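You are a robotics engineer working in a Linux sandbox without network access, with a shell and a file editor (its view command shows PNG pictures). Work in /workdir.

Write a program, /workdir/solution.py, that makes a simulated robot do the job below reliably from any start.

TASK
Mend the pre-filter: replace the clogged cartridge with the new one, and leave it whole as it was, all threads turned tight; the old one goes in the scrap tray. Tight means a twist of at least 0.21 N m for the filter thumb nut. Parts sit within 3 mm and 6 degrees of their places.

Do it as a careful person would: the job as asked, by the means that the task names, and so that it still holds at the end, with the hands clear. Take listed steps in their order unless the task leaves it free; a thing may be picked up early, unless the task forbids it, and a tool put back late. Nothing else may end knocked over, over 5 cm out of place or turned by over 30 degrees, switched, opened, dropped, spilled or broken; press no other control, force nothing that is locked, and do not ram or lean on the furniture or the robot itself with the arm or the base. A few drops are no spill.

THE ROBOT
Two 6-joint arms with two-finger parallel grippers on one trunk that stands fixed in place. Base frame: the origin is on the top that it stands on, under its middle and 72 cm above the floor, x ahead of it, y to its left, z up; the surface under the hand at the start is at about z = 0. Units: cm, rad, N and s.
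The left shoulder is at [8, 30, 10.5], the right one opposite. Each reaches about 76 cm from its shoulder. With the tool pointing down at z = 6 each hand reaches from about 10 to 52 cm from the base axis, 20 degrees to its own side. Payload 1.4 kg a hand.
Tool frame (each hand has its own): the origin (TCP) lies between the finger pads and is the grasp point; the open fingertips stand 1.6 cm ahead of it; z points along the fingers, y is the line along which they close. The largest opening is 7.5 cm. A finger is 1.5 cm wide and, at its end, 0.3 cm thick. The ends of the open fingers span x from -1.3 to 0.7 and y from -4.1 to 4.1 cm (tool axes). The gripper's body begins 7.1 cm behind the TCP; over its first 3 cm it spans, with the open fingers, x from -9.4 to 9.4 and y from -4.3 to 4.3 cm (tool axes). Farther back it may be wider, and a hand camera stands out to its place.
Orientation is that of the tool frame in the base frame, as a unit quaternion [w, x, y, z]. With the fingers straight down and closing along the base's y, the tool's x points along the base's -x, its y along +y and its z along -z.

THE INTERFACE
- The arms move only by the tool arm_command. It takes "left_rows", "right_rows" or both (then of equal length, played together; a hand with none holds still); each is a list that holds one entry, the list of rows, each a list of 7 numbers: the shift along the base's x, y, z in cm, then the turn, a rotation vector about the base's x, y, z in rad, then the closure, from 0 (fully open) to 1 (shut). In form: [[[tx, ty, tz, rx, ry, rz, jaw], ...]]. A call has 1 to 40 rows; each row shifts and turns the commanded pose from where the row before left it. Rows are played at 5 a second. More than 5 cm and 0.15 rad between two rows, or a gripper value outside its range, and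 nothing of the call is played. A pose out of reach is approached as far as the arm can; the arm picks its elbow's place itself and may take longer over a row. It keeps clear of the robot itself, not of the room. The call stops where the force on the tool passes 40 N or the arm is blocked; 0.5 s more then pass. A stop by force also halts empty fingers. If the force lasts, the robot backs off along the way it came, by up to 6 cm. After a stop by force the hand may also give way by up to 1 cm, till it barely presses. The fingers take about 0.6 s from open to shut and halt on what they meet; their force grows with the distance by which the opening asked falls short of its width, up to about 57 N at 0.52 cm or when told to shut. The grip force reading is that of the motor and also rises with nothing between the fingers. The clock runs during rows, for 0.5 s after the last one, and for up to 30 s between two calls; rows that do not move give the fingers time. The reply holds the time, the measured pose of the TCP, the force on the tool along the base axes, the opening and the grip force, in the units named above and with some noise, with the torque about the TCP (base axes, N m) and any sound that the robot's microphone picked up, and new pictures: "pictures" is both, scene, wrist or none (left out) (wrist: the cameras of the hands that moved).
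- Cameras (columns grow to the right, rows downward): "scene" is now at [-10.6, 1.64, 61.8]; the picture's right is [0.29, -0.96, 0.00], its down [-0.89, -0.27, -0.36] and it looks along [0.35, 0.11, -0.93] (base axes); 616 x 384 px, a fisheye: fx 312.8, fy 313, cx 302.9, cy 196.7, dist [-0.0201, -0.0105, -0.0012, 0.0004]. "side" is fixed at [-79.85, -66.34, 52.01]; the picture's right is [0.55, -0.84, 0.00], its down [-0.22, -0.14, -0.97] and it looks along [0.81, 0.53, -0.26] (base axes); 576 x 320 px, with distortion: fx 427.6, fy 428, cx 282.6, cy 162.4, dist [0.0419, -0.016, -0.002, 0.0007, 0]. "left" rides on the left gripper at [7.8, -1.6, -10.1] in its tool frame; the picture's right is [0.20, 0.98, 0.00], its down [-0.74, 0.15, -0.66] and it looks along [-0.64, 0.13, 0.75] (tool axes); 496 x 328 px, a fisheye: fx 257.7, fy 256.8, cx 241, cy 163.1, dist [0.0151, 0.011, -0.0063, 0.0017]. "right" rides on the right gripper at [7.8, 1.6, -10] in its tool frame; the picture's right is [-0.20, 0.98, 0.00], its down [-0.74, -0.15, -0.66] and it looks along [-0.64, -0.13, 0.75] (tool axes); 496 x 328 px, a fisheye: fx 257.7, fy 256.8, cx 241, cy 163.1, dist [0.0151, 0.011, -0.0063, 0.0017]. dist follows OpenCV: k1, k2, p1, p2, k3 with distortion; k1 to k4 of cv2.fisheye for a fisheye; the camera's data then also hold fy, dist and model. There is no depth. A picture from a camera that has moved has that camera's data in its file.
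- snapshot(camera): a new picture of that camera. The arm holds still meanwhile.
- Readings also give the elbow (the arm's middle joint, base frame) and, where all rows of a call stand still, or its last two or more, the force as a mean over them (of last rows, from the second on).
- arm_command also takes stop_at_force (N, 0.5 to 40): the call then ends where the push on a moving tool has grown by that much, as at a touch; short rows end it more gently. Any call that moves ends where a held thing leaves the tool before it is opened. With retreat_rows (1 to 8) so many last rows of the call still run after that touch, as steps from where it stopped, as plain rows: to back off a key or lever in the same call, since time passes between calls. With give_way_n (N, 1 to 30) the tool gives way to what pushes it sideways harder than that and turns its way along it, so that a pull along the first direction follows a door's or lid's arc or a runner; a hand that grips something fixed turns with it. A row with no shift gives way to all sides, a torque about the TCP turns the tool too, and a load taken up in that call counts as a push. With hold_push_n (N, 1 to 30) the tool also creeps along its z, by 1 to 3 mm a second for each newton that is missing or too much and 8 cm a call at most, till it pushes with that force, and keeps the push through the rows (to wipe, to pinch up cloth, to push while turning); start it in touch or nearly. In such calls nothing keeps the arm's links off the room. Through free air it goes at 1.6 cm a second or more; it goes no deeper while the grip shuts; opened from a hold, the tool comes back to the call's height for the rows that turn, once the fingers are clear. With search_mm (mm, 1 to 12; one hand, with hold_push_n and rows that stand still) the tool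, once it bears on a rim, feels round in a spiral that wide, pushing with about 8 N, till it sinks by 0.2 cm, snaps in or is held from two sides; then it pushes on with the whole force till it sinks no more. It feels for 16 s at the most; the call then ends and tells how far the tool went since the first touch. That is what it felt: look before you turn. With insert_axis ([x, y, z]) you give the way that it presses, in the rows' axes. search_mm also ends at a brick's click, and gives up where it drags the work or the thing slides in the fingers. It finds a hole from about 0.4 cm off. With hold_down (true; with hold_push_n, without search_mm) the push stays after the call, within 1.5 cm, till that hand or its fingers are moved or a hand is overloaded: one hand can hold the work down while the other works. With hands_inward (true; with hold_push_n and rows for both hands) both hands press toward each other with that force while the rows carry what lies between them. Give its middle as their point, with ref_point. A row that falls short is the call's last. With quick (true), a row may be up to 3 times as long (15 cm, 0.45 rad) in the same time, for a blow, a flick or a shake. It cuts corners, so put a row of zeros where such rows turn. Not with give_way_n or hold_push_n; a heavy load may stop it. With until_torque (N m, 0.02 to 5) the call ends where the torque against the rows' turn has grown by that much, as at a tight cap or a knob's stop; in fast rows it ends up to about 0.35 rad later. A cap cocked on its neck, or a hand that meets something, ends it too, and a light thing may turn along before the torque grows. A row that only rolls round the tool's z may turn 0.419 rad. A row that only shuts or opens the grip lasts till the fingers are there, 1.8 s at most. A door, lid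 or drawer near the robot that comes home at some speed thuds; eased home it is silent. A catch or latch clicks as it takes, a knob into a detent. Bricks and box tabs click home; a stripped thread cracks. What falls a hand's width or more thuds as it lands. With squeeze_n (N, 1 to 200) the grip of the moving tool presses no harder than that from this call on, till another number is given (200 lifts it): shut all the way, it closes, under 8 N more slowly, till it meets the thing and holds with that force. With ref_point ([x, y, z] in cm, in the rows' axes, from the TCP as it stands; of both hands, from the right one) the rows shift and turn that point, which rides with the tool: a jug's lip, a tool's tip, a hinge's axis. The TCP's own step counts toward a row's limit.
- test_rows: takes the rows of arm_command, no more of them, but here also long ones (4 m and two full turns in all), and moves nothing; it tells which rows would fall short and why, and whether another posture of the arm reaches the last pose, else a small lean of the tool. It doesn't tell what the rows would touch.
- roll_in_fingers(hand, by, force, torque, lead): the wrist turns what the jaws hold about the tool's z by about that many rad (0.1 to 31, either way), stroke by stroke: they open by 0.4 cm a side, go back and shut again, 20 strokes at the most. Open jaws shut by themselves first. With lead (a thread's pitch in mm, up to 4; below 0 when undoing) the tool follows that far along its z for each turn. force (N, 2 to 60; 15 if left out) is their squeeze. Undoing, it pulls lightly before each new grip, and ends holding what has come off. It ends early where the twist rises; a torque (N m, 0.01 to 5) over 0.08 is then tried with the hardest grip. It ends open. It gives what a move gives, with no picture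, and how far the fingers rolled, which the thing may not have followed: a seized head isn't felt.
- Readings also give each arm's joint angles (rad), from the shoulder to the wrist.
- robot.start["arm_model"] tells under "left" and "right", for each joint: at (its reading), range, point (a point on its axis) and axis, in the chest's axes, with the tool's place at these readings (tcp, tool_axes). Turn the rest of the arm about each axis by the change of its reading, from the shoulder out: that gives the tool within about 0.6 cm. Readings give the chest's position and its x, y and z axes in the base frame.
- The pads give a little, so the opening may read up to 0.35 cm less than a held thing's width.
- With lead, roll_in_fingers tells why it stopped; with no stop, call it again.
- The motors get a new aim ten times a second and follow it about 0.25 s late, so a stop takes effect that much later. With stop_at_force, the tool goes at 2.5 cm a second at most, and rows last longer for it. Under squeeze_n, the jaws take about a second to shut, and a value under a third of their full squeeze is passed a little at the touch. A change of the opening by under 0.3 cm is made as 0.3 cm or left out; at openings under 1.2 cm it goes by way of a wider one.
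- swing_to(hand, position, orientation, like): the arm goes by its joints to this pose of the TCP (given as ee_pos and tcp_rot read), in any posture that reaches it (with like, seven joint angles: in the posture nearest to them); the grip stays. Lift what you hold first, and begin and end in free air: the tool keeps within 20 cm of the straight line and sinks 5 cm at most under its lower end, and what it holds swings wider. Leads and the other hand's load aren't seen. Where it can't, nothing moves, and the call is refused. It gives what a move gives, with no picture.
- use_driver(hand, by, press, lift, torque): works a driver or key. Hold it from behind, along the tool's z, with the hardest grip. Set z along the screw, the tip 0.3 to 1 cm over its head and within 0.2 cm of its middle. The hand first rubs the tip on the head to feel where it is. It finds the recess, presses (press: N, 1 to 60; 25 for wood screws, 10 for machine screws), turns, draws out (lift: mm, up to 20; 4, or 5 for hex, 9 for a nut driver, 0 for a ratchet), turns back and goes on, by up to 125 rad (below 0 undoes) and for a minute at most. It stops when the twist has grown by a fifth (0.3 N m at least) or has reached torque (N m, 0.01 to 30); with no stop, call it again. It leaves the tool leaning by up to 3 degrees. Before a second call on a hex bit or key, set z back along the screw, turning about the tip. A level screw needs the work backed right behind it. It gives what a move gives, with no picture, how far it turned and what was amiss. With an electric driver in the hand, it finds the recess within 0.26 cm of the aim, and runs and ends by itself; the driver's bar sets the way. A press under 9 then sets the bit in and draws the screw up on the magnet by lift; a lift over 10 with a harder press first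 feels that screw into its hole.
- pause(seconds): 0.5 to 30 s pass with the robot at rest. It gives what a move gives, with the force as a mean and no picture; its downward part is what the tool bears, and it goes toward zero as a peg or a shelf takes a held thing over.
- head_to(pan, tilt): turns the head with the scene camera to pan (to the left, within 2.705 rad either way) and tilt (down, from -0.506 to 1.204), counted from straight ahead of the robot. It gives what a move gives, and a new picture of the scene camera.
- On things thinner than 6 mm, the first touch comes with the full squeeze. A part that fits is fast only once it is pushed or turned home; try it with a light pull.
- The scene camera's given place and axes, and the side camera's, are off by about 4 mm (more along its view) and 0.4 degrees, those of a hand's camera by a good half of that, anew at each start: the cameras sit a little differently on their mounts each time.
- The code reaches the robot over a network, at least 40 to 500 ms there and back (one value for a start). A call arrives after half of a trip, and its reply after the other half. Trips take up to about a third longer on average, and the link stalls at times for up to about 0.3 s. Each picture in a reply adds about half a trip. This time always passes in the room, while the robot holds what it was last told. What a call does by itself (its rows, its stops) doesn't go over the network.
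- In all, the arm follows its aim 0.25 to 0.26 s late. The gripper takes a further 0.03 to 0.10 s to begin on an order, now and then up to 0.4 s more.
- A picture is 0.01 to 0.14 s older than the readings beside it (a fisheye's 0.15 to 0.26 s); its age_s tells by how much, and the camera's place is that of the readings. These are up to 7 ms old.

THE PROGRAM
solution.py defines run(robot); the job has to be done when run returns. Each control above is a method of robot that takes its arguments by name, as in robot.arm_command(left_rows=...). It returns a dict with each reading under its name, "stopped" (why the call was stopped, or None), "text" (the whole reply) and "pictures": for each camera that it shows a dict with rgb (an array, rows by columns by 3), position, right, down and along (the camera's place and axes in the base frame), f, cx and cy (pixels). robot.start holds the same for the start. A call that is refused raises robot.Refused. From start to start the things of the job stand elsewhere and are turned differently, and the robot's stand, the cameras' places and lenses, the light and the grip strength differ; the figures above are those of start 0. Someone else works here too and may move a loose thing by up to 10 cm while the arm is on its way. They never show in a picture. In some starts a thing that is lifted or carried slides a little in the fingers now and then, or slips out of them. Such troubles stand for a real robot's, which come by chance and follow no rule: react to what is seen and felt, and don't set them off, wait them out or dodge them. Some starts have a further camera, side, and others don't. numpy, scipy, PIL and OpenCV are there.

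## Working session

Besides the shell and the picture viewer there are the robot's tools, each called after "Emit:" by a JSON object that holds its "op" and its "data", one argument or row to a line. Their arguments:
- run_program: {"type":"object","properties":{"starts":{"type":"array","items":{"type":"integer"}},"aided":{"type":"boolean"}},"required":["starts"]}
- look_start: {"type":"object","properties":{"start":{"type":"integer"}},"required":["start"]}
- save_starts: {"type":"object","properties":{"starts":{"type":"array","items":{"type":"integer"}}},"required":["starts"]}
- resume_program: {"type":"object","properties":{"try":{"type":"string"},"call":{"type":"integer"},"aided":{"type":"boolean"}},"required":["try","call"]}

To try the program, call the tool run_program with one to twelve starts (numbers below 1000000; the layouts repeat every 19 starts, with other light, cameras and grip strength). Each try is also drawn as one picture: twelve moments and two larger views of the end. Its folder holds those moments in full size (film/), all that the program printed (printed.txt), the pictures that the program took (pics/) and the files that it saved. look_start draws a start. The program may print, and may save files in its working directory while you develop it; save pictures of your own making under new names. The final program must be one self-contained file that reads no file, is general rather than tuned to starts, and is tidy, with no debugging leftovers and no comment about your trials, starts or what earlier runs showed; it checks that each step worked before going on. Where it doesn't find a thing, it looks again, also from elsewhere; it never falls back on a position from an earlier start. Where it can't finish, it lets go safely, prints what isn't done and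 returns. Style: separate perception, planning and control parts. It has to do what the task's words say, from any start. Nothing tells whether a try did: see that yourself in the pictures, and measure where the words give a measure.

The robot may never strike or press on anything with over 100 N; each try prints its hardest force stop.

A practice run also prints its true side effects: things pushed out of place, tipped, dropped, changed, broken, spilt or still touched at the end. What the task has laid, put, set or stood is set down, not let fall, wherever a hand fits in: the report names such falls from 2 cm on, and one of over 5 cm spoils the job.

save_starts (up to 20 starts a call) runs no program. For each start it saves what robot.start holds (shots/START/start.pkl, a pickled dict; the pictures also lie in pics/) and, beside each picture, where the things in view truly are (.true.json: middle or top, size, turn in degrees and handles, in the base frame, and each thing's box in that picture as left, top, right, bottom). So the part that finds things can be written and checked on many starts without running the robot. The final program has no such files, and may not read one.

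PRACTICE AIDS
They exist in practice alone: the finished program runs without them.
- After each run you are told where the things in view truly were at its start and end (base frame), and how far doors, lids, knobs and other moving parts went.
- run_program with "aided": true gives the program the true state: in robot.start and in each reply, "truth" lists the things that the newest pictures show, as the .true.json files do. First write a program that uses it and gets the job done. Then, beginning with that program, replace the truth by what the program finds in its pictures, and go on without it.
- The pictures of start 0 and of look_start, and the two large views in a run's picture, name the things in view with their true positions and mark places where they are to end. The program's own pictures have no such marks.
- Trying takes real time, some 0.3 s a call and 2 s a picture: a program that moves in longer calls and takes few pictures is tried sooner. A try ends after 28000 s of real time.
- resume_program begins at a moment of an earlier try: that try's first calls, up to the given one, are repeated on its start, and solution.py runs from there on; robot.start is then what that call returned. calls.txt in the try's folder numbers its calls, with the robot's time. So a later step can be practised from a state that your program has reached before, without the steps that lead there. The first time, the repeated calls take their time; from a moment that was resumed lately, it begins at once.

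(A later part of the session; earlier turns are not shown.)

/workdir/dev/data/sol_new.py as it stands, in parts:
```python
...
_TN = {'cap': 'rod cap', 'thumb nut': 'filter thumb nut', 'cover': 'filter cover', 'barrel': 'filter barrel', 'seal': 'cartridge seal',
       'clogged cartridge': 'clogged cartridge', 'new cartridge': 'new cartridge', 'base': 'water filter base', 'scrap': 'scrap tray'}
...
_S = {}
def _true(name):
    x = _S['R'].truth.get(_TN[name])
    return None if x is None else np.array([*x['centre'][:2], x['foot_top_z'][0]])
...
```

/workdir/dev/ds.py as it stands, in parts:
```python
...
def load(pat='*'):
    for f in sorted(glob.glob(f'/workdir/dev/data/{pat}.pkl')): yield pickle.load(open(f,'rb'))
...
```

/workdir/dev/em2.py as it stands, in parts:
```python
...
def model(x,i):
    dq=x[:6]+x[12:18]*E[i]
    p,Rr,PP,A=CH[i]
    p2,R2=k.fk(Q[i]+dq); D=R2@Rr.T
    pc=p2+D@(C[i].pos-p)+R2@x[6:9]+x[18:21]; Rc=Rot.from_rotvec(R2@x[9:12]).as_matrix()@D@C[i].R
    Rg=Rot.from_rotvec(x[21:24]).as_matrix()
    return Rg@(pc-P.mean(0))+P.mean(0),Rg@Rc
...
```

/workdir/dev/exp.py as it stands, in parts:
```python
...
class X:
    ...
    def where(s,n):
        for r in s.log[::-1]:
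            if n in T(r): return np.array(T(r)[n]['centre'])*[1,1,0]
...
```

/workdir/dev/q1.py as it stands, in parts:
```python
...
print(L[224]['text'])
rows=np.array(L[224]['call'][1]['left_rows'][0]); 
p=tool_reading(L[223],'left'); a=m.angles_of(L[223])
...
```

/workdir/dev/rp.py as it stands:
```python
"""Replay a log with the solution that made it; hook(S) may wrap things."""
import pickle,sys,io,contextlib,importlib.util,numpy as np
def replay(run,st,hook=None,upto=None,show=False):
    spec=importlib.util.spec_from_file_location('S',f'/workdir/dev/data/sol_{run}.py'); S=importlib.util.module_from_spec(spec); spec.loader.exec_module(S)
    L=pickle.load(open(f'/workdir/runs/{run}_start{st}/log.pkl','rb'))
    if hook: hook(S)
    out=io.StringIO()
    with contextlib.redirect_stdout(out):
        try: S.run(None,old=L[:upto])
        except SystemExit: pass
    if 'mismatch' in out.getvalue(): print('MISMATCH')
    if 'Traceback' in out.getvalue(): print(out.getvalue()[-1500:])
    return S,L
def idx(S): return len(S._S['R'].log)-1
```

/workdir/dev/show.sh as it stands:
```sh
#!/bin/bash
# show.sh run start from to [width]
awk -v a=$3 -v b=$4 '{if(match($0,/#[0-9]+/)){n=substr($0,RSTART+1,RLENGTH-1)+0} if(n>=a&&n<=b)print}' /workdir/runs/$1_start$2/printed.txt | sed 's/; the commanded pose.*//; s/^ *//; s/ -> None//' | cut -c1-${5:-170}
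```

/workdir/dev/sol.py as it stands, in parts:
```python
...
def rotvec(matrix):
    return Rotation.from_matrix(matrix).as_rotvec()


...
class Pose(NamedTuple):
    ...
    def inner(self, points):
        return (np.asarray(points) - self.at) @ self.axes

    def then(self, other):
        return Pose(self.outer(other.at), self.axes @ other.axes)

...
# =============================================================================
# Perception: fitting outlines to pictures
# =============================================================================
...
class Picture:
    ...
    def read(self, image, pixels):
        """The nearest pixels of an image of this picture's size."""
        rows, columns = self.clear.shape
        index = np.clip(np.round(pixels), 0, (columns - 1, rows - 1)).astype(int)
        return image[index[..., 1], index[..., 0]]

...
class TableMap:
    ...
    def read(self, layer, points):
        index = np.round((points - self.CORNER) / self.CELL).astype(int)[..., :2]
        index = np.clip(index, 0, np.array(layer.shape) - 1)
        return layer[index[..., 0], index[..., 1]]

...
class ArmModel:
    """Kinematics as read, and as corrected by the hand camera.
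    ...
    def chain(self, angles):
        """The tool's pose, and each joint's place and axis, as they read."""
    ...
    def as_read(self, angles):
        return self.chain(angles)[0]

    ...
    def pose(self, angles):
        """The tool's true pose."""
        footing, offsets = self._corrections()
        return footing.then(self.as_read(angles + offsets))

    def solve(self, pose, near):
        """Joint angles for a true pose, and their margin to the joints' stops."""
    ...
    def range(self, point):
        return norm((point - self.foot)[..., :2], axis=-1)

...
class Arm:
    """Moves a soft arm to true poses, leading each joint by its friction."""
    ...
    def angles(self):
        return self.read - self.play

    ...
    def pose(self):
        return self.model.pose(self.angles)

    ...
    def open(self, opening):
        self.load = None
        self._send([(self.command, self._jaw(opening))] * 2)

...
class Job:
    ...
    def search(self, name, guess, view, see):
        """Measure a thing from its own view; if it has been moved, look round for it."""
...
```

```bash
cd /workdir/dev; cat > q9.py <<'E'
from rp import *
import sys
rec=[]
def hook(S):
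    f=S.Arm._send
    def g(a,aims,way=(),**o):
        try: f(a,aims,way,**o)
        finally:
            q=a.read.copy()
            # command in joint space
            goal=a.command; ang=q.copy()
            for _ in range(20):
                tool,places,axes=a.model.chain(ang)
                miss=np.r_[goal.at-tool.at,20*S.rotvec(goal.axes@tool.axes.T)]
                J=np.vstack([np.cross(axes,tool.at-places).T,20*axes.T]); ang=ang+np.linalg.solve(J,miss)
            rd=a.model.as_read(q)
            rec.append((idx(S),(ang-q)*1000,(goal.at-rd.at)*10,np.degrees(S.rotvec(goal.axes@rd.axes.T)),a.bias*1000))
    S.Arm._send=g
S,L=replay('016',int(sys.argv[1]),hook,int(sys.argv[3]))
np.set_printoptions(precision=1,suppress=True,linewidth=200)
for r in rec:
    if r[0]>=int(sys.argv[2]): print(r[0],len(L[r[0]]['call'][1].get('left_rows',[[]])[0]),*r[1:])
print(L[330]['text']); print(np.array(L[330]['call'][1]['left_rows'][0]).round(4).tolist())
E
python q9.py 32 316 376
```

```text
316 4 [ 18.9 -13.4   9.7 -13.8  -5.5  17. ] [-5.9 -3.2  0.9] [-1.1  0.1 -0.2] [ 8.  -2.6 -4.  -0.2 -0.8  5.7]
317 4 [ 19.2 -10.9   7.4 -11.3  -5.6  15.8] [-5.9 -3.3  0.8] [-1.   0.2 -0.3] [ 8.  -2.6 -4.  -0.2 -0.8  5.7]
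318 4 [ 17.8  -1.6  15.  -17.7  -4.9  17.5] [-5.6 -2.8 -3.4] [-0.4  0.4 -0.1] [ 8.  -2.6 -4.  -0.2 -0.8  5.7]
319 4 [ 16.4  13.8  16.5 -20.4  -5.3  16.5] [-5.3 -2.7 -7.5] [ 0.3  0.7 -0.1] [ 8.  -2.6 -4.  -0.2 -0.8  5.7]
320 7 [ 19.    8.7  21.7 -23.7   8.5  19.8] [-4.1 -1.7 -7.5] [ 0.4 -0.1  0.1] [ 8.  -2.6 -4.  -0.2 -0.8  5.7]
321 11 [ 15.3  54.1  45.9 -60.7  11.3  16.6] [ -2.1  -2.5 -24.3] [2.2 0.5 0.2] [  8.   -2.8   4.8 -11.1  -0.8   5.7]
322 7 [ 12.9   9.2 -27.1  17.   11.4  12.5] [-0.8 -3.4  4.8] [ 0.1 -0.4  0.1] [  8.   -2.8   4.8 -11.1  -0.8   5.7]
323 10 [ 16.9  23.2  38.  -43.7  11.7  18. ] [ -3.   -1.5 -15.1] [ 1.1 -0.   0.2] [  8.   -2.8   4.8 -11.1  -0.8   5.7]
324 12 [ 19.3  25.9  34.9 -41.5  12.4  21.7] [ -3.5  -2.  -15. ] [1.2 0.1 0.3] [  8.   -2.8   4.8 -11.1  -0.8   5.7]
325 12 [ 19.9  25.3  35.4 -41.2  12.6  21.4] [ -3.7  -1.9 -15. ] [1.2 0.  0.2] [  8.   -2.8   4.8 -11.1  -0.8   5.7]
326 12 [ 21.7  21.8  38.4 -43.7  12.8  22. ] [ -4.1  -1.9 -14.8] [ 1.  -0.   0.2] [  8.   -2.8   4.8 -11.1  -0.8   5.7]
327 12 [ 22.3  27.8  33.5 -40.9  14.3  22.8] [ -3.9  -2.4 -15. ] [ 1.2 -0.   0.2] [  8.   -2.8   4.8 -11.1  -0.8   5.7]
328 12 [ 20.7  25.5  36.2 -41.1  14.2  20.1] [ -3.7  -1.6 -15.2] [ 1.3 -0.   0.1] [  8.   -2.8   4.8 -11.1  -0.8   5.7]
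329 12 [ 25.5  26.7  34.4 -42.4  14.8  26.5] [ -4.7  -2.9 -15. ] [ 1.1 -0.   0.2] [  8.   -2.8   4.8 -11.1  -0.8   5.7]
330 12 [ 25.3  31.5  29.4 -37.3  15.4  26.9] [ -4.6  -2.9 -14.9] [1.4 0.  0.3] [  8.   -2.8   4.8 -11.1  -0.8   5.7]
331 12 [ 25.2  27.1  33.9 -42.   14.   27.5] [ -4.7  -3.  -14.9] [1.1 0.  0.3] [  8.   -2.8   4.8 -11.1  -0.8   5.7]
332 12 [ 26.3  30.   31.1 -39.6  14.3  26.9] [ -5.   -3.2 -15. ] [1.3 0.1 0.2] [  8.   -2.8   4.8 -11.1  -0.8   5.7]
333 12 [ 26.7  25.2  35.2 -41.2  15.4  26.8] [ -5.1  -2.5 -14.8] [ 1.2 -0.1  0.2] [  8.   -2.8   4.8 -11.1  -0.8   5.7]
334 12 [ 27.   31.8  30.8 -42.7  16.4  31.3] [ -4.7  -3.9 -15.3] [ 1.2 -0.   0.4] [  8.   -2.8   4.8 -11.1  -0.8   5.7]
335 12 [ 27.4  29.1  34.1 -43.   14.5  28.4] [ -5.2  -3.4 -15.5] [1.2 0.  0.2] [  8.   -2.8   4.8 -11.1  -0.8   5.7]
336 12 [ 31.6  26.7  34.2 -42.7  18.3  35.7] [ -6.   -3.5 -15. ] [ 1.1 -0.1  0.4] [  8.   -2.8   4.8 -11.1  -0.8   5.7]
337 12 [ 32.6  29.5  31.1 -38.3  17.8  35.8] [ -6.5  -3.5 -15. ] [1.3 0.  0.4] [  8.   -2.8   4.8 -11.1  -0.8   5.7]
338 12 [ 28.   27.3  33.5 -42.   15.9  35.1] [ -5.5  -3.4 -15. ] [1.1 0.  0.6] [  8.   -2.8   4.8 -11.1  -0.8   5.7]
339 12 [ 30.2  28.6  33.  -41.4  15.7  31.6] [ -5.9  -3.5 -15.1] [1.2 0.  0.2] [  8.   -2.8   4.8 -11.1  -0.8   5.7]
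340 12 [ 30.3  27.6  33.1 -39.9  14.8  33.2] [ -6.2  -3.2 -14.9] [1.2 0.1 0.3] [  8.   -2.8   4.8 -11.1  -0.8   5.7]
341 12 [ 34.8  34.4  26.8 -35.3  17.1  39.8] [ -7.2  -4.1 -15.1] [1.5 0.2 0.5] [  8.   -2.8   4.8 -11.1  -0.8   5.7]
342 12 [ 35.4  32.8  27.3 -38.5  17.8  37.5] [ -6.9  -4.7 -14.8] [1.3 0.  0.3] [  8.   -2.8   4.8 -11.1  -0.8   5.7]
343 12 [ 29.6  33.3  27.5 -33.9  14.   36.7] [ -6.4  -3.3 -14.9] [1.5 0.3 0.5] [  8.   -2.8   4.8 -11.1  -0.8   5.7]
344 12 [ 31.9  32.5  30.2 -40.2  14.2  35.6] [ -6.6  -4.3 -15.4] [1.3 0.2 0.3] [  8.   -2.8   4.8 -11.1  -0.8   5.7]
345 12 [ 33.2  30.8  32.3 -41.   16.9  37.7] [ -6.6  -3.9 -15.4] [1.3 0.1 0.4] [  8.   -2.8   4.8 -11.1  -0.8   5.7]
346 12 [ 38.   33.2  27.4 -36.9  17.9  40.8] [ -7.8  -4.7 -14.9] [1.4 0.1 0.3] [  8.   -2.8   4.8 -11.1  -0.8   5.7]
347 12 [ 37.6  28.4  30.8 -36.2  18.5  40.7] [ -7.8  -3.5 -14.5] [1.4 0.  0.4] [  8.   -2.8   4.8 -11.1  -0.8   5.7]
348 12 [ 38.5  32.9  28.2 -37.9  20.4  39.1] [ -7.5  -4.5 -15. ] [ 1.4 -0.1  0.2] [  8.   -2.8   4.8 -11.1  -0.8   5.7]
349 1 [ 21.7  -0.3   4.  -10.2  11.3  19. ] [-3.8 -3.2 -0.8] [-0.2 -0.5 -0. ] [  8.   -2.8   4.8 -11.1  -0.8   5.7]
350 21 [ 28.   19.8 -42.1  28.5   2.7  27.9] [-6.8 -5.1  5.4] [ 0.2  0.4 -0. ] [  8.   -2.8   4.8 -11.1  -0.8   5.7]
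353 31 [-24.6 -21.1  28.2  -2.4  -0.2 -24.6] [-9.7 -3.5 -2.3] [-0.2  0.4  0. ] [  8.   -2.8   4.8 -11.1  -0.8   5.7]
354 3 [-28.2 -22.2  27.2   1.6  -0.4 -28.2] [-10.8  -3.6  -1.8] [-0.2  0.5  0. ] [ 5.5 -5.3  6.4 -8.6 -1.3  3.2]
355 3 [-27.  -20.7  31.1  -1.2  -0.2 -26.6] [-10.8  -4.3  -3.2] [-0.4  0.6  0.1] [ 5.5 -5.3  6.4 -8.6 -1.3  3.2]
356 3 [-27.4 -19.1  30.7  -2.8  -0.2 -26.9] [-10.7  -3.9  -3.4] [-0.4  0.5  0.1] [ 5.5 -5.3  6.4 -8.6 -1.3  3.2]
357 3 [-27.2 -15.9  43.2 -18.2  -0.5 -26.8] [-10.7  -4.1  -7.1] [-0.4  0.5  0.1] [ 5.5 -5.3  6.4 -8.6 -1.3  3.2]
358 3 [-27.2 -12.1  55.2 -33.3  -0.7 -26.9] [-10.7  -4.3 -10.9] [-0.4  0.5  0.1] [ 5.5 -5.3  6.4 -8.6 -1.3  3.2]
359 1 [-10.  -10.2  11.4 -13.3 -10.1  -1. ] [-0.8  0.6 -0.4] [ 0.4 -0.8  0.4] [ 5.5 -5.3  6.4 -8.6 -1.3  3.2]
360 2 [-11.8  -8.3  11.3 -14.4 -16.5  -4. ] [-0.3  0.5 -0.9] [ 0.2 -1.1  0.2] [ 5.5 -5.3  6.4 -8.6 -1.3  3.2]
361 4 [-12.7 -38.3  -9.7  30.3   1.7  -8.4] [-5.9 -2.7 11.4] [ 1.  -0.3  0.3] [ 5.5 -5.3  6.4 -8.6 -1.3  3.2]
363 13 [-23.5 -12.9  32.2  -2.1 -12.4 -24.5] [-8.  -4.8 -3.6] [-1.2 -0.2 -0. ] [ 5.5 -7.8  6.8 -6.1 -1.3  3.2]
364 1 [-22.2 -12.8  31.3  -0.2 -10.8 -24. ] [-8.  -5.  -3.4] [-1.3 -0.1 -0.1] [  3.  -10.3   8.8  -3.6  -2.7   0.7]
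367 10 [-22.1 -18.3  29.1   1.   -3.8 -22.5] [-9.3 -4.8 -3.1] [-0.6  0.4 -0. ] [  3.  -10.3   8.8  -3.6  -2.7   0.7]
368 4 [-21.9 -19.2  31.   -0.5  -4.3 -22.3] [-9.2 -5.2 -3.3] [-0.6  0.4 -0. ] [  3.  -12.8   9.3  -1.1  -2.7   0.7]
369 1 [-31.6 -35.9  26.4  27.1 -15.2 -20.4] [-11.7  -9.    1.3] [-1.2 -0.1  0.5] [  3.  -12.8  10.1   1.4  -2.7   0.7]
370 1 [-27.3 -36.9  28.9  28.1 -14.5 -23. ] [-11.2 -10.3   0.9] [-1.3  0.1  0.1] [  3.  -12.8  10.1   1.4  -2.7   0.7]
371 1 [-25.6 -37.5   9.2  27.9 -15.1 -23.5] [-8.1 -5.   6.1] [-0.2 -0.5 -0. ] [  3.  -12.8  10.1   1.4  -2.7   0.7]
372 1 [-26.8 -38.7  10.9  25.8 -16.2 -24.6] [-8.2 -4.9  6. ] [-0.2 -0.5 -0.1] [  3.  -12.8  10.1   1.4  -2.7   0.7]
374 15 [-23.1 -12.6  33.5  -5.3 -10.9 -24.1] [-7.9 -4.3 -4.1] [-1.1 -0.2 -0. ] [  3.  -12.8  10.1   1.4  -2.7   0.7]
375 1 [-22.8 -12.7  32.5  -4.3 -11.1 -23.9] [-7.7 -4.3 -3.8] [-1.1 -0.2 -0.1] [  0.5 -15.1  11.3   2.1  -2.7  -1.8]
time: 613.9
left_ee_pos: [16.39, 5.71, 10.54]
left_tcp_rot: [0.11, 0.562, 0.817, -0.066]
left_contact_force: [0.4, 0.8, 12.7]
left_ft_torque: [-0.03, 0.26, -0.04]
left_grip_width: 5.37
left_grip_force: 28.7
left_joint angles: [1.176, -0.098, 0.0, 1.983, 1.0, 1.58, -0.028]
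left_elbow: [5.8, 30.5, 36.79]
right_ee_pos: [13.33, -50.09, 19.71]
right_tcp_rot: [0.131, 0.557, 0.814, -0.1]
right_contact_force: [-0.8, 0.1, 0.3]
right_ft_torque: [-0.03, 0.01, -0.01]
right_grip_width: 7.51
right_grip_force: 0.0
right_joint angles: [-1.208, -0.312, 0.0, 1.791, 1.332, 1.585, -0.01]
right_elbow: [3.8, -24.31, 35.6]
left joints allow a turn about the tool's z of: [2.094, -2.094]
chest position: [0.01, -0.0, 10.51]
chest axes: [[1.0, 0.0, 0.0001], [0.0, 1.0, 0.0], [-0.0001, 0.0, 1.0]]
head pan, tilt: [-0.002, 1.201]
[[0.0576, -0.0302, 1.6989, -0.0116, -0.0046, 0.0002, 1.0], [0.0327, 0.0336, 0.7012, -0.0089, -0.0036, 0.0003, 1.0], [0.0164, -0.0157, 0.4685, -0.002, 0.0012, -0.0022, 1.0], [0.5359, 0.1166, 0.6037, -0.0216, 0.0103, -0.0015, 1.0], [0.1125, -0.0933, 0.0128, -0.0034, -0.0056, 0.0059, 1.0], [-0.7537, -0.1377, -2.0841, 0.0456, -0.0004, 0.0006, 1.0], [-0.0324, -0.0078, -0.0011, -0.0005, 0.002, -0.0032, 1.0], [0.0173, -0.0517, -0.276, -0.0023, -0.0009, 0.0, 1.0], [-0.0048, 0.0055, -0.2793, -0.0, -0.0, -0.0, 1.0], [-0.0048, 0.0055, -0.2792, -0.0, -0.0, -0.0, 1.0], [-0.0048, 0.0055, -0.279, -0.0, -0.0, -0.0, 1.0], [-0.0492, 0.1206, -0.2856, 0.0047, 0.0018, -0.0, 1.0]]
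```

```bash
cd /workdir/dev; python - <<'E'
import pickle,numpy as np
np.set_printoptions(precision=2,suppress=True,linewidth=200)
L=pickle.load(open('../runs/016_start32/log.pkl','rb'))
tot={k:np.zeros(6) for k in (1,2,3)}; tr=np.zeros(6); cmd=np.zeros(3)
for i in range(323,349):
    R=np.array(L[i]['call'][1]['left_rows'][0])[:,:6]
    for k in tot: tot[k]+=(R-R.round(k)).sum(0)
    tr+=(R-np.trunc(R*100)/100).sum(0)
    cmd+=R[:,:3].sum(0)
    print(i,(cmd-np.array(L[i]['left_ee_pos'])+np.array(L[322]['left_ee_pos']))[:2]*10,tot[2][:3]*10,tot[3][:3]*10,tr[:3]*10)
E
grep -h "commanded pose" ../runs/016_start*/printed.txt | head -3; head -c 1500 ../runs/016_start32/calls.txt
```

```text
323 [-2.19  1.89] [-0.19 -0.11  0.17] [ 0.01  0.01 -0.  ] [-0.09 -0.11 -0.43]
324 [-2.7  1.4] [-0.4  -0.3   0.26] [0.01 0.01 0.  ] [ 0.   -0.1  -0.64]
325 [-2.91  1.55] [-0.61 -0.35  0.37] [ 0.03 -0.    0.01] [ 0.09 -0.15 -0.83]
326 [-3.36  1.55] [-0.76 -0.55  0.47] [ 0.02 -0.01  0.02] [ 0.14 -0.05 -1.03]
327 [-3.06  0.99] [-0.96 -0.61  0.58] [ 0.03 -0.02  0.02] [ 0.14 -0.21 -1.22]
328 [-2.88  1.83] [-1.08 -0.67  0.69] [ 0.02 -0.02  0.01] [ 0.12 -0.37 -1.41]
329 [-3.88  0.52] [-1.28 -0.88  0.78] [ 0.03 -0.05  0.01] [ 0.12 -0.38 -1.62]
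330 [-3.76  0.53] [-1.56 -0.97  0.89] [ 0.02 -0.07  0.01] [ 0.14 -0.37 -1.81]
331 [-3.92  0.46] [-1.72 -1.04  1.06] [ 0.01 -0.09  0.01] [ 0.18 -0.34 -2.04]
332 [-4.17  0.18] [-1.87 -1.12  1.2 ] [ 0.01 -0.1   0.01] [ 0.13 -0.52 -2.2 ]
333 [-4.25  0.92] [-1.95 -1.18  1.38] [ 0.02 -0.11  0.02] [ 0.15 -0.48 -2.42]
334 [-3.84 -0.53] [-2.14 -1.33  1.4 ] [ 0.03 -0.12  0.01] [ 0.16 -0.63 -2.6 ]
335 [-4.37  0.02] [-2.37 -1.38  1.47] [ 0.03 -0.12 -0.  ] [ 0.33 -0.58 -2.73]
336 [-5.23 -0.13] [-2.53 -1.33  1.61] [ 0.05 -0.13 -0.  ] [ 0.37 -0.73 -2.89]
337 [-5.72 -0.06] [-2.72 -1.46  1.82] [ 0.06 -0.13 -0.02] [ 0.38 -0.76 -3.18]
338 [-4.7   0.02] [-2.9  -1.68  1.89] [ 0.07 -0.16 -0.02] [ 0.3  -0.68 -3.41]
339 [-5.15 -0.08] [-3.15 -1.78  2.12] [ 0.06 -0.16 -0.01] [ 0.35 -0.68 -3.68]
340 [-5.4   0.17] [-3.4  -1.93  2.28] [ 0.08 -0.17 -0.01] [ 0.4  -0.63 -3.92]
341 [-6.33 -0.74] [-3.63 -2.04  2.42] [ 0.07 -0.17 -0.01] [ 0.57 -0.84 -4.18]
342 [-6.07 -1.34] [-3.77 -2.04  2.63] [ 0.07 -0.18 -0.02] [ 0.53 -0.84 -4.37]
343 [-5.55  0.16] [-3.85 -2.14  2.69] [ 0.08 -0.2  -0.01] [ 0.55 -0.74 -4.61]
344 [-5.75 -0.89] [-4.05 -2.19  2.8 ] [ 0.08 -0.22 -0.01] [ 0.55 -0.69 -4.9 ]
345 [-5.78 -0.51] [-4.28 -2.21  2.98] [ 0.08 -0.22 -0.02] [ 0.52 -0.71 -5.12]
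346 [-6.98 -1.26] [-4.48 -2.26  3.04] [ 0.1  -0.23 -0.01] [ 0.52 -0.66 -5.26]
347 [-7.04 -0.07] [-4.54 -2.37  3.  ] [ 0.12 -0.24 -0.02] [ 0.46 -0.67 -5.5 ]
348 [-6.72 -1.13] [-4.82 -2.53  3.15] [ 0.12 -0.26 -0.02] [ 0.58 -0.73 -5.75]
      #457 t=784.2 arm_command stopped in row 24 (left hand): the torque grew by the amount asked; the commanded pose is now the measured one stopped in row 24 (left hand): the torque grew by the amount asked; the commanded pose is now the measured one
      #435 t=765.5 arm_command stopped in row 24 (left hand): the torque grew by the amount asked; the commanded pose is now the measured one stopped in row 24 (left hand): the torque grew by the amount asked; the commanded pose is now the measured one
      #466 t=778.5 arm_command stopped in row 21 (left hand): the torque grew by the amount asked; the commanded pose is now the measured one stopped in row 21 (left hand): the torque grew by the amount asked; the commanded pose is now the measured one
1 0.1 s snapshot
2 2.8 s swing_to
3 3.7 s swing_to
4 6.6 s arm_command
5 9.6 s arm_command
6 11.0 s head_to
7 16.1 s arm_command
8 19.7 s arm_command
9 20.9 s head_to
10 22.9 s test_rows
11 28.6 s arm_command
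12 29.5 s arm_command
13 29.9 s test_rows
14 31.4 s arm_command
15 32.3 s arm_command
16 32.7 s test_rows
17 35.7 s arm_command
18 36.6 s arm_command
19 37.1 s test_rows
20 41.4 s arm_command
21 42.3 s arm_command
22 42.8 s test_rows
23 45.7 s arm_command
24 46.6 s arm_command
25 47.1 s test_rows
26 50.4 s arm_command
27 51.3 s arm_command
28 51.8 s test_rows
29 54.9 s arm_command
30 55.8 s arm_command
31 56.3 s test_rows
32 60.8 s arm_command
33 61.7 s arm_command
34 62.2 s test_rows
35 65.5 s arm_command
36 66.4 s arm_command
37 66.9 s test_rows
38 70.0 s arm_command
39 70.9 s arm_command
40 71.5 s test_rows
41 76.0 s arm_command
42 76.9 s arm_command
43 77.3 s snapshot
44 77.7 s test_rows
45 79.2 s arm_command
46 80.1 s arm_command
47 80.5 s test_rows
48 80.8 s test_rows
49 81.0 s test_rows
50 82.9 s arm_command
51 84.5 s arm_command
52 86.5 s arm_command
53 88.2 s arm_command
54 88.4 s test_rows
55 93.6 s arm_command
56 94.9 s arm_command
57 96.2 s arm_command
58 97.5 s arm_command
59 98.8 s arm_command
60 100.1 s arm_command
61 101.5 s arm_command
62 102.3 s arm_command
63 103.7 s arm_command
64 105.2 s arm_command
65 105.4 s test_rows
66 110.1 s arm_command
67 111.0 s arm_command
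68 111.4 s test_rows
69 113.5 s arm_command
70 115.0 s arm_command
71 115.3 s test_row
```

```bash
cd /workdir/dev; cat > q10.py <<'E'
from rp import *
import sys,pickle
out={}
for run,st in [a.split('_') for a in sys.argv[1:]]:
    rec=[]
    def hook(S):
        f=S.Arm._take
        def g(a,reply,way=()):
            f(a,reply,way)
            j=S._S['job']
            if j.held and a is j.arm:
                t=[x for x in reply.get('truth') or [] if x['name']==S._TN[j.held.name]]
                if t and 'centre' in t[0]:
                    c=np.array(t[0]['centre'],float)
                    rec.append((idx(S),j.held.name,a.pose.inner(c),t[0]['tilt'],a.width,c,a.push))
        S.Arm._take=g
    S,L=replay(run,int(st),hook)
    pickle.dump(rec,open(f'data/held_{run}_{st}.pkl','wb'))
E
(python q10.py 016_32 016_29 016_25 016_31 016_30 016_36 &  python q10.py 016_38 016_21 016_22 016_27 016_33 016_34; wait)
cat > q11.py <<'E'
import pickle,sys,numpy as np,glob
np.set_printoptions(precision=1,suppress=True,linewidth=200)
for f in sorted(glob.glob('data/held_%s_*.pkl'%sys.argv[1])):
    rec=pickle.load(open(f,'rb')); segs=[]
    for r in rec:
        if not segs or segs[-1][-1][1]!=r[1] or r[0]-segs[-1][-1][0]>7: segs.append([])
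        segs[-1].append(r)
    print('==',f)
    for s in segs:
        P=np.array([r[2] for r in s])*10
        d=np.diff(P[:,2]); k=np.where(np.abs(d)>2.6)[0]
        if len(k) or max(r[3] for r in s)>3: print('  ',s[0][1],s[0][0],s[-1][0],'first',P[0],'tilts',''.join(str(min(r[3],9)) for r in s),[(s[i+1][0],(P[i+1]-P[i]).round(0).tolist(),s[i+1][3]) for i in k][:4])
E
python q11.py 016
```

```text
== data/held_016_21.pkl
   seal 285 302 first [ 2.2  0.4 10.7] tilts 1331101113333110 [(287, [3.0, 0.0, 3.0], 3)]
   barrel 316 339 first [ 5.8 -5.8 21. ] tilts 0044211111111111111110 []
   cover 364 386 first [ 0.9 -4.5 14.1] tilts 044111211111211111220 []
== data/held_016_22.pkl
   clogged cartridge 219 227 first [11.1 -4.5 19.2] tilts 1220000 [(227, [5.0, 0.0, 14.0], 0)]
   new cartridge 241 263 first [13.   1.8 14.7] tilts 155110111000000000110 []
   barrel 303 328 first [17.9  5.9 18.7] tilts 118811001111001000111110 [(306, [-7.0, -12.0, 4.0], 8)]
   cover 338 363 first [12.2  3.7 11.6] tilts 022010100000020000134777 [(340, [-9.0, -9.0, 3.0], 2)]
   thumb nut 373 389 first [10.1  0.3  9.1] tilts 011100100110000 [(375, [-8.0, -5.0, 3.0], 1)]
== data/held_016_25.pkl
   barrel 182 189 first [11.6 -3.6 33.8] tilts 1111110 [(184, [4.0, 1.0, -3.0], 1)]
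   clogged cartridge 227 239 first [10.5 -3.6 19.4] tilts 13300000000 [(239, [-3.0, 0.0, -3.0], 0)]
   new cartridge 257 281 first [ 7.2 -2.9 15.4] tilts 29911121122000000001110 [(259, [-2.0, -1.0, 3.0], 9)]
   barrel 326 358 first [10.7 -3.7 19.4] tilts 01771100000010001111000000000 [(329, [-2.0, 0.0, 3.0], 7)]
   barrel 368 400 first [11.  -4.  16.3] tilts 01771111111111111111000000000 [(371, [-0.0, 1.0, 3.0], 7)]
   barrel 410 440 first [10.4 -2.1 17.5] tilts 008833333333333344453333330 [(413, [-2.0, -0.0, 4.0], 8), (416, [-2.0, -1.0, 5.0], 3), (434, [3.0, 0.0, -3.0], 3)]
   barrel 450 482 first [10.2 -2.8 19.3] tilts 00881111111111111111000000000 [(453, [-2.0, -0.0, 4.0], 8)]
== data/held_016_27.pkl
   clogged cartridge 227 238 first [10.5 -4.  18.4] tilts 0330000000 [(229, [-0.0, 0.0, 3.0], 3), (238, [0.0, 0.0, 3.0], 0)]
   new cartridge 256 280 first [ 6.6  1.4 14.6] tilts 16622121211111111111110 []
   barrel 329 352 first [ 8.4  1.  22.3] tilts 0066111111111111000000 []
== data/held_016_29.pkl
   cap 45 54 first [ 4.6 -8.1 11.3] tilts 000000000 [(47, [-2.0, 2.0, 3.0], 0)]
   barrel 171 176 first [28.7 -6.  41.9] tilts 19990 [(173, [14.0, 3.0, -16.0], 28), (174, [1.0, 0.0, -3.0], 32), (176, [40.0, 5.0, -12.0], 0)]
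   clogged cartridge 218 230 first [15.8 -7.3 19.1] tilts 17711111110 [(220, [-5.0, -2.0, 3.0], 7)]
   new cartridge 247 271 first [12.6  3.1 14.8] tilts 0771112555656543332220 [(249, [-1.0, -11.0, 4.0], 7)]
   seal 285 302 first [11.8  2.9 12.6] tilts 1116656434444320 []
== data/held_016_30.pkl
   cover 183 191 first [ 5.8 -3.3 15.9] tilts 04444330 []
   clogged cartridge 253 261 first [15.9 -1.8 13. ] tilts 1990000 [(261, [13.0, 0.0, 14.0], 0)]
   barrel 337 365 first [15.1 -1.6 18. ] tilts 114410000000000001111101100 [(340, [-4.0, -4.0, 3.0], 4)]
   cover 375 380 first [14.2  3.8 15.4] tilts 00000 [(377, [-8.0, -18.0, 128.0], 0)]
   cover 391 411 first [13.5  2.6 15.5] tilts 0331112111000022777 []
   cap 606 627 first [10.7 -2.1  8.4] tilts 14411010110111222220 [(608, [-8.0, -2.0, 3.0], 4)]
== data/held_016_31.pkl
   clogged cartridge 212 223 first [11.2 -7.  21. ] tilts 1441111110 []
   barrel 302 359 first [ 5.4 -6.3 23.2] tilts 010000000000000101354445545555666668989888877799999990 []
== data/held_016_32.pkl
   clogged cartridge 214 222 first [ 9.9 -2.  18.1] tilts 0330000 [(222, [7.0, 0.0, 14.0], 0)]
   barrel 303 360 first [ 9.3  1.3 21.3] tilts 001122222222222243222222232322223222323223233322222210 [(306, [-2.0, -4.0, 5.0], 1)]
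   barrel 396 417 first [10.2  1.7 20.3] tilts 002222223455333330 [(399, [-3.0, -4.0, 5.0], 2), (412, [4.0, 5.0, 5.0], 3)]
== data/held_016_33.pkl
   cap 54 63 first [ 2.3 -3.  11.1] tilts 033343330 []
   new cartridge 256 278 first [10.4  4.1 16.9] tilts 155211144444433222220 []
   barrel 322 346 first [ 4.3 -2.5 20.4] tilts 01991111111111101111110 []
   cover 360 378 first [ 6.8  4.5 15.4] tilts 15521121100112887 []
== data/held_016_34.pkl
   clogged cartridge 223 237 first [ 7.2 -3.6 21.4] tilts 09911111000 []
   new cartridge 259 281 first [16.6 -5.3  9.6] tilts 199111210111111111000 []
   seal 295 315 first [-0.2 -1.5 12.7] tilts 0330002114443333000 []
   barrel 325 365 first [ 8.5  0.2 24. ] tilts 005522222222222223222322222222222222210 []
== data/held_016_36.pkl
   barrel 169 178 first [33.5 21.6 16.8] tilts 011111110 [(171, [-58.0, -19.0, 18.0], 1)]
   seal 193 198 first [28.6 22.3 13.1] tilts 02220 [(198, [-1.0, -0.0, 31.0], 0)]
   clogged cartridge 208 216 first [32.  20.8 12.4] tilts 0330000 [(216, [9.0, -0.0, 25.0], 0)]
   new cartridge 235 257 first [14.2 33.  16.1] tilts 166222222111111111110 []
== data/held_016_38.pkl
   clogged cartridge 218 227 first [ 8.7 -0.7 17.8] tilts 03311110 [(227, [7.0, 0.0, 11.0], 0)]
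   new cartridge 245 267 first [ 5.5 -0.2 15.3] tilts 144111211111111111110 []
   cover 356 383 first [ 0.5 -4.2 17.6] tilts 13311122211121223411222220 []
```

```bash
cd /workdir/dev; cat > q12.py <<'E'
import re,sys,glob,collections
res=collections.defaultdict(list)
for run in sys.argv[1:]:
  for f in sorted(glob.glob(f'../runs/{run}_start*/printed.txt')):
    st=f.split('start')[1].split('/')[0]; part=None; pe=[]; held=''
    for l in open(f):
        m=re.match(r'== #\d+ t=\S+ mount (.*)',l)
        if m: part=m.group(1).strip(); pe=[]; held=''
        if 'held fit' in l: held=re.sub(r'\s+',' ',l.strip()[9:])
        m=re.search(r'peck level (\S+) off \[\s*(\S+)\s+(\S+?)\s*\]',l)
        if m: pe.append([float(x) for x in m.groups()])
        if part and pe and ('slide_down' in l or 'TROUBLE' in l):
            res[part].append(f"{run}_{st} n={len(pe)-2} gauge {pe[1][0] if len(pe)>1 else ''} last {pe[-1]} {held if part=='barrel' else ''} {l.split('TROUBLE')[1].strip() if 'TROUBLE' in l else ''}"); pe=[]
for p,v in res.items():
    print(p)
    if p=='barrel':
        for x in v: print('  ',x)
    else: print('  ',[int(re.search('n=(-?\d+)',x).group(1)) for x in v])
E
python q12.py 014 015 016; ./show.sh 016 29 160 180 200 | grep -v test_rows
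```

```text
new cartridge
   [12, 1, 1, 0, 1, 0, 1, 0, 3, 1, 3, 1, 2, 2, 1, 2, 1, 1, 1, 1]
seal
   [4, 1, 1, 0, 0, 1, 1, 1, 1, 1, 1, 1, 1, 1, 4, 1]
barrel
   015_20 n=2 gauge 0.4 last [-6.5, -2.39, 0.37] d [ 1.94 -0.19 1.85] s0.33 n145 
   015_23 n=3 gauge 0.3 last [-6.0, -2.27, -1.06] d [1.62 0.48 1.79] s0.55 n148 
   015_26 n=1 gauge -0.2 last [-6.7, -2.33, 0.76] d [ 1.46 -0.4 1.33] s0.41 n145 
   015_28 n=2 gauge -0.2 last [-6.5, 0.19, -0.69] d [1.89 0.04 0.82] s0.53 n138 
   015_35 n=0 gauge -6.6 last [-6.6, -1.09, 0.09] d [ 0.38 -0.33 1.05] s0.46 n150 
   016_21 n=1 gauge 0.2 last [-5.9, -1.25, -1.1] d [0.58 0.1 1.04] turn [ 0.15 -0.25 0. ] s0.34 n152 
   016_22 n=3 gauge 1.3 last [-6.2, 0.45, 0.7] d [1.55 0.5 1.64] turn [0.03 0.39 0. ] s0.56 n145 
   016_25 n=-1 gauge  last [8.1, -2.92, 0.3] d [1.85 0.91 0.92] turn [0.68 0.09 0. ] s0.50 n140 the arm cannot get there
   016_25 n=-1 gauge  last [7.7, -0.36, -0.9] d [0.48 0.69 1.89] turn [0.57 0.13 0. ] s0.51 n137 the arm cannot get there
   016_25 n=-1 gauge  last [8.5, -1.39, 0.11] d [0.18 0.44 1.94] turn [0.27 0.25 0. ] s0.48 n136 the arm cannot get there
   016_25 n=-1 gauge  last [8.5, -0.3, -0.86] d [1.28 0.21 0.69] turn [ 0.19 -0.1 0. ] s0.46 n137 the arm cannot get there
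   016_27 n=1 gauge 0.5 last [-5.5, -0.42, -0.49] d [ 2.19 0.58 -0.18] turn [ 0.29 -0.12 0. ] s0.47 n149 
   016_30 n=6 gauge -0.1 last [-6.2, -0.74, -1.2] d [-0.6 0.5 2.63] turn [ 0.46 0.91 -0. ] s0.34 n143 
   016_31 n=26 gauge 1.2 last [0.1, 1.31, -1.26] d [2.49 0.26 1.27] turn [-0.22 -0.43 0. ] s0.67 n155 the barrel does not go onto the rod
   016_31 n=1 gauge 1.3 last [-6.3, 0.31, 0.93] d [2.46 0.45 0.97] turn [-0.07 -0.33 0. ] s0.64 n150 
   016_32 n=26 gauge 8.1 last [0.7, 3.47, -1.99] d [2.03 0.32 0.82] turn [0.33 0.02 0. ] s0.40 n141 the barrel does not go onto the rod
   016_33 n=2 gauge 1.3 last [-6.2, -0.02, -0.27] d [ 1.68 -0.25 1.43] turn [-0.33 0.13 0. ] s0.54 n139 
   016_34 n=18 gauge 1.0 last [-5.8, -3.78, 0.76] d [ 0.29 -0.16 0.78] turn [-0.22 0.25 -0. ] s0.41 n138 
   016_38 n=8 gauge -0.3 last [-6.2, -0.88, -1.41] d [ 1.14 -0.06 1.63] turn [-0.2 0.52 0. ] s0.42 n141 
cover
   [10, 4, 2, 0, 1, 1, 1, 2, 1, 1, 1, 1]
thumb nut
   [1, 2, 0, 0, 1, 2, 3, 1, 2, 1, 1, 1]
cap
   [0, 6, 2, 0, 1, 3, 2, 2, 2, 1, 1, 1]
#160 fit r2.5 d [ 0.21 -0.05 -0.18] s0.83 n94
#160 t=302.2 locate_filter  [15.88 18.14  0.  ] true [15.  17.7  0. ]
grip barrel pitch 0.45 turn 0.45 from [15.88 18.14  3.  ] to [29.31 50.46  0.  ]
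#169 t=309.9 settle [15.88 18.14  9.2 ] 0.12 err [-0.67 -0.42 -0.02]
#170 t=311.8 shut 30.00 w 5.54
#171 t=315.9 pick barrel ([29.31 50.46  0.  ] 3.00) [ 2.75 -0.02  5.48] w 5.34
#174 t=324.8 feel [29.39 50.53  7.73] 3.60 0.40 -> True moved [11.21  9.44  9.84] F [0.7, -1.2, 9.0] w 5.31
#177 t=328.4 release  ['clo', 'sea'] [30.74 51.71  2.59]
== #178 t=328.4 stow seal
#178 t=328.4 snapshot  taken/workdir/dev/q12.py:18: SyntaxWarning: invalid escape sequence '\d'
  else: print('  ',[int(re.search('n=(-?\d+)',x).group(1)) for x in v])
```

```bash
cd /workdir/dev; cat > q13.py <<'E'
from rp import *
import sys,pickle
for run,st in [a.split('_') for a in sys.argv[1:]]:
    rec=[]; cal={}
    def hook(S):
        f=S.Arm._take
        def g(a,reply,way=()):
            f(a,reply,way)
            j=S._S['job']
            if j.held and a is j.arm and a.load:
                t=[x for x in reply.get('truth') or [] if x['name']==S._TN[j.held.name]]
                if t and 'centre' in t[0]:
                    rec.append(dict(i=idx(S),name=j.held.name,q=a.angles.copy(),read=a.read.copy(),c=np.array(t[0]['centre'],float),tilt=t[0]['tilt'],F=np.array(reply[a.side+'_contact_force']),grasp=j.grasp.then(S.Pose(j.held.height/2*S.UP)).at,n=cal.get('n',0)))
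        S.Arm._take=g
        l=S.Job.lift
        def l2(j,*a):
            cal['n']=cal.get('n',0)+1; return l(j,*a)
        S.Job.lift=l2
        c=S.ArmModel.calibrate
        def c2(m,sightings,landmark,spread):
            cal['s']=[(s.angles,s.pose.at,s.pose.axes,s.weight,s.height) for s in sightings]; cal['lm']=landmark; cal['true']=S._true('base')
            return c(m,sightings,landmark,spread)
        S.ArmModel.calibrate=c2
    S,L=replay(run,int(st),hook)
    j=S._S['job']; m=j.model
    start={k:v for k,v in L[0].items()}
    start['pictures']={k:{a:b for a,b in v.items() if a!='rgb'} for k,v in start['pictures'].items()}
    pickle.dump(dict(rec=rec,cal=cal,start=start,side=m.side,errors=m.errors,mount=tuple(m.mount)),open(f'data/kin_{run}_{st}.pkl','wb'))
E
(python q13.py 016_32 016_29 016_25 016_31 016_30 016_36 015_20 015_23 &  python q13.py 016_38 016_21 016_22 016_27 016_33 016_34 015_26 015_28; wait); ls data/kin*
```

```text
data/kin_015_20.pkl
data/kin_015_23.pkl
data/kin_015_26.pkl
data/kin_015_28.pkl
data/kin_016_21.pkl
data/kin_016_22.pkl
data/kin_016_25.pkl
data/kin_016_27.pkl
data/kin_016_29.pkl
data/kin_016_30.pkl
data/kin_016_31.pkl
data/kin_016_32.pkl
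data/kin_016_33.pkl
data/kin_016_34.pkl
data/kin_016_36.pkl
data/kin_016_38.pkl
```

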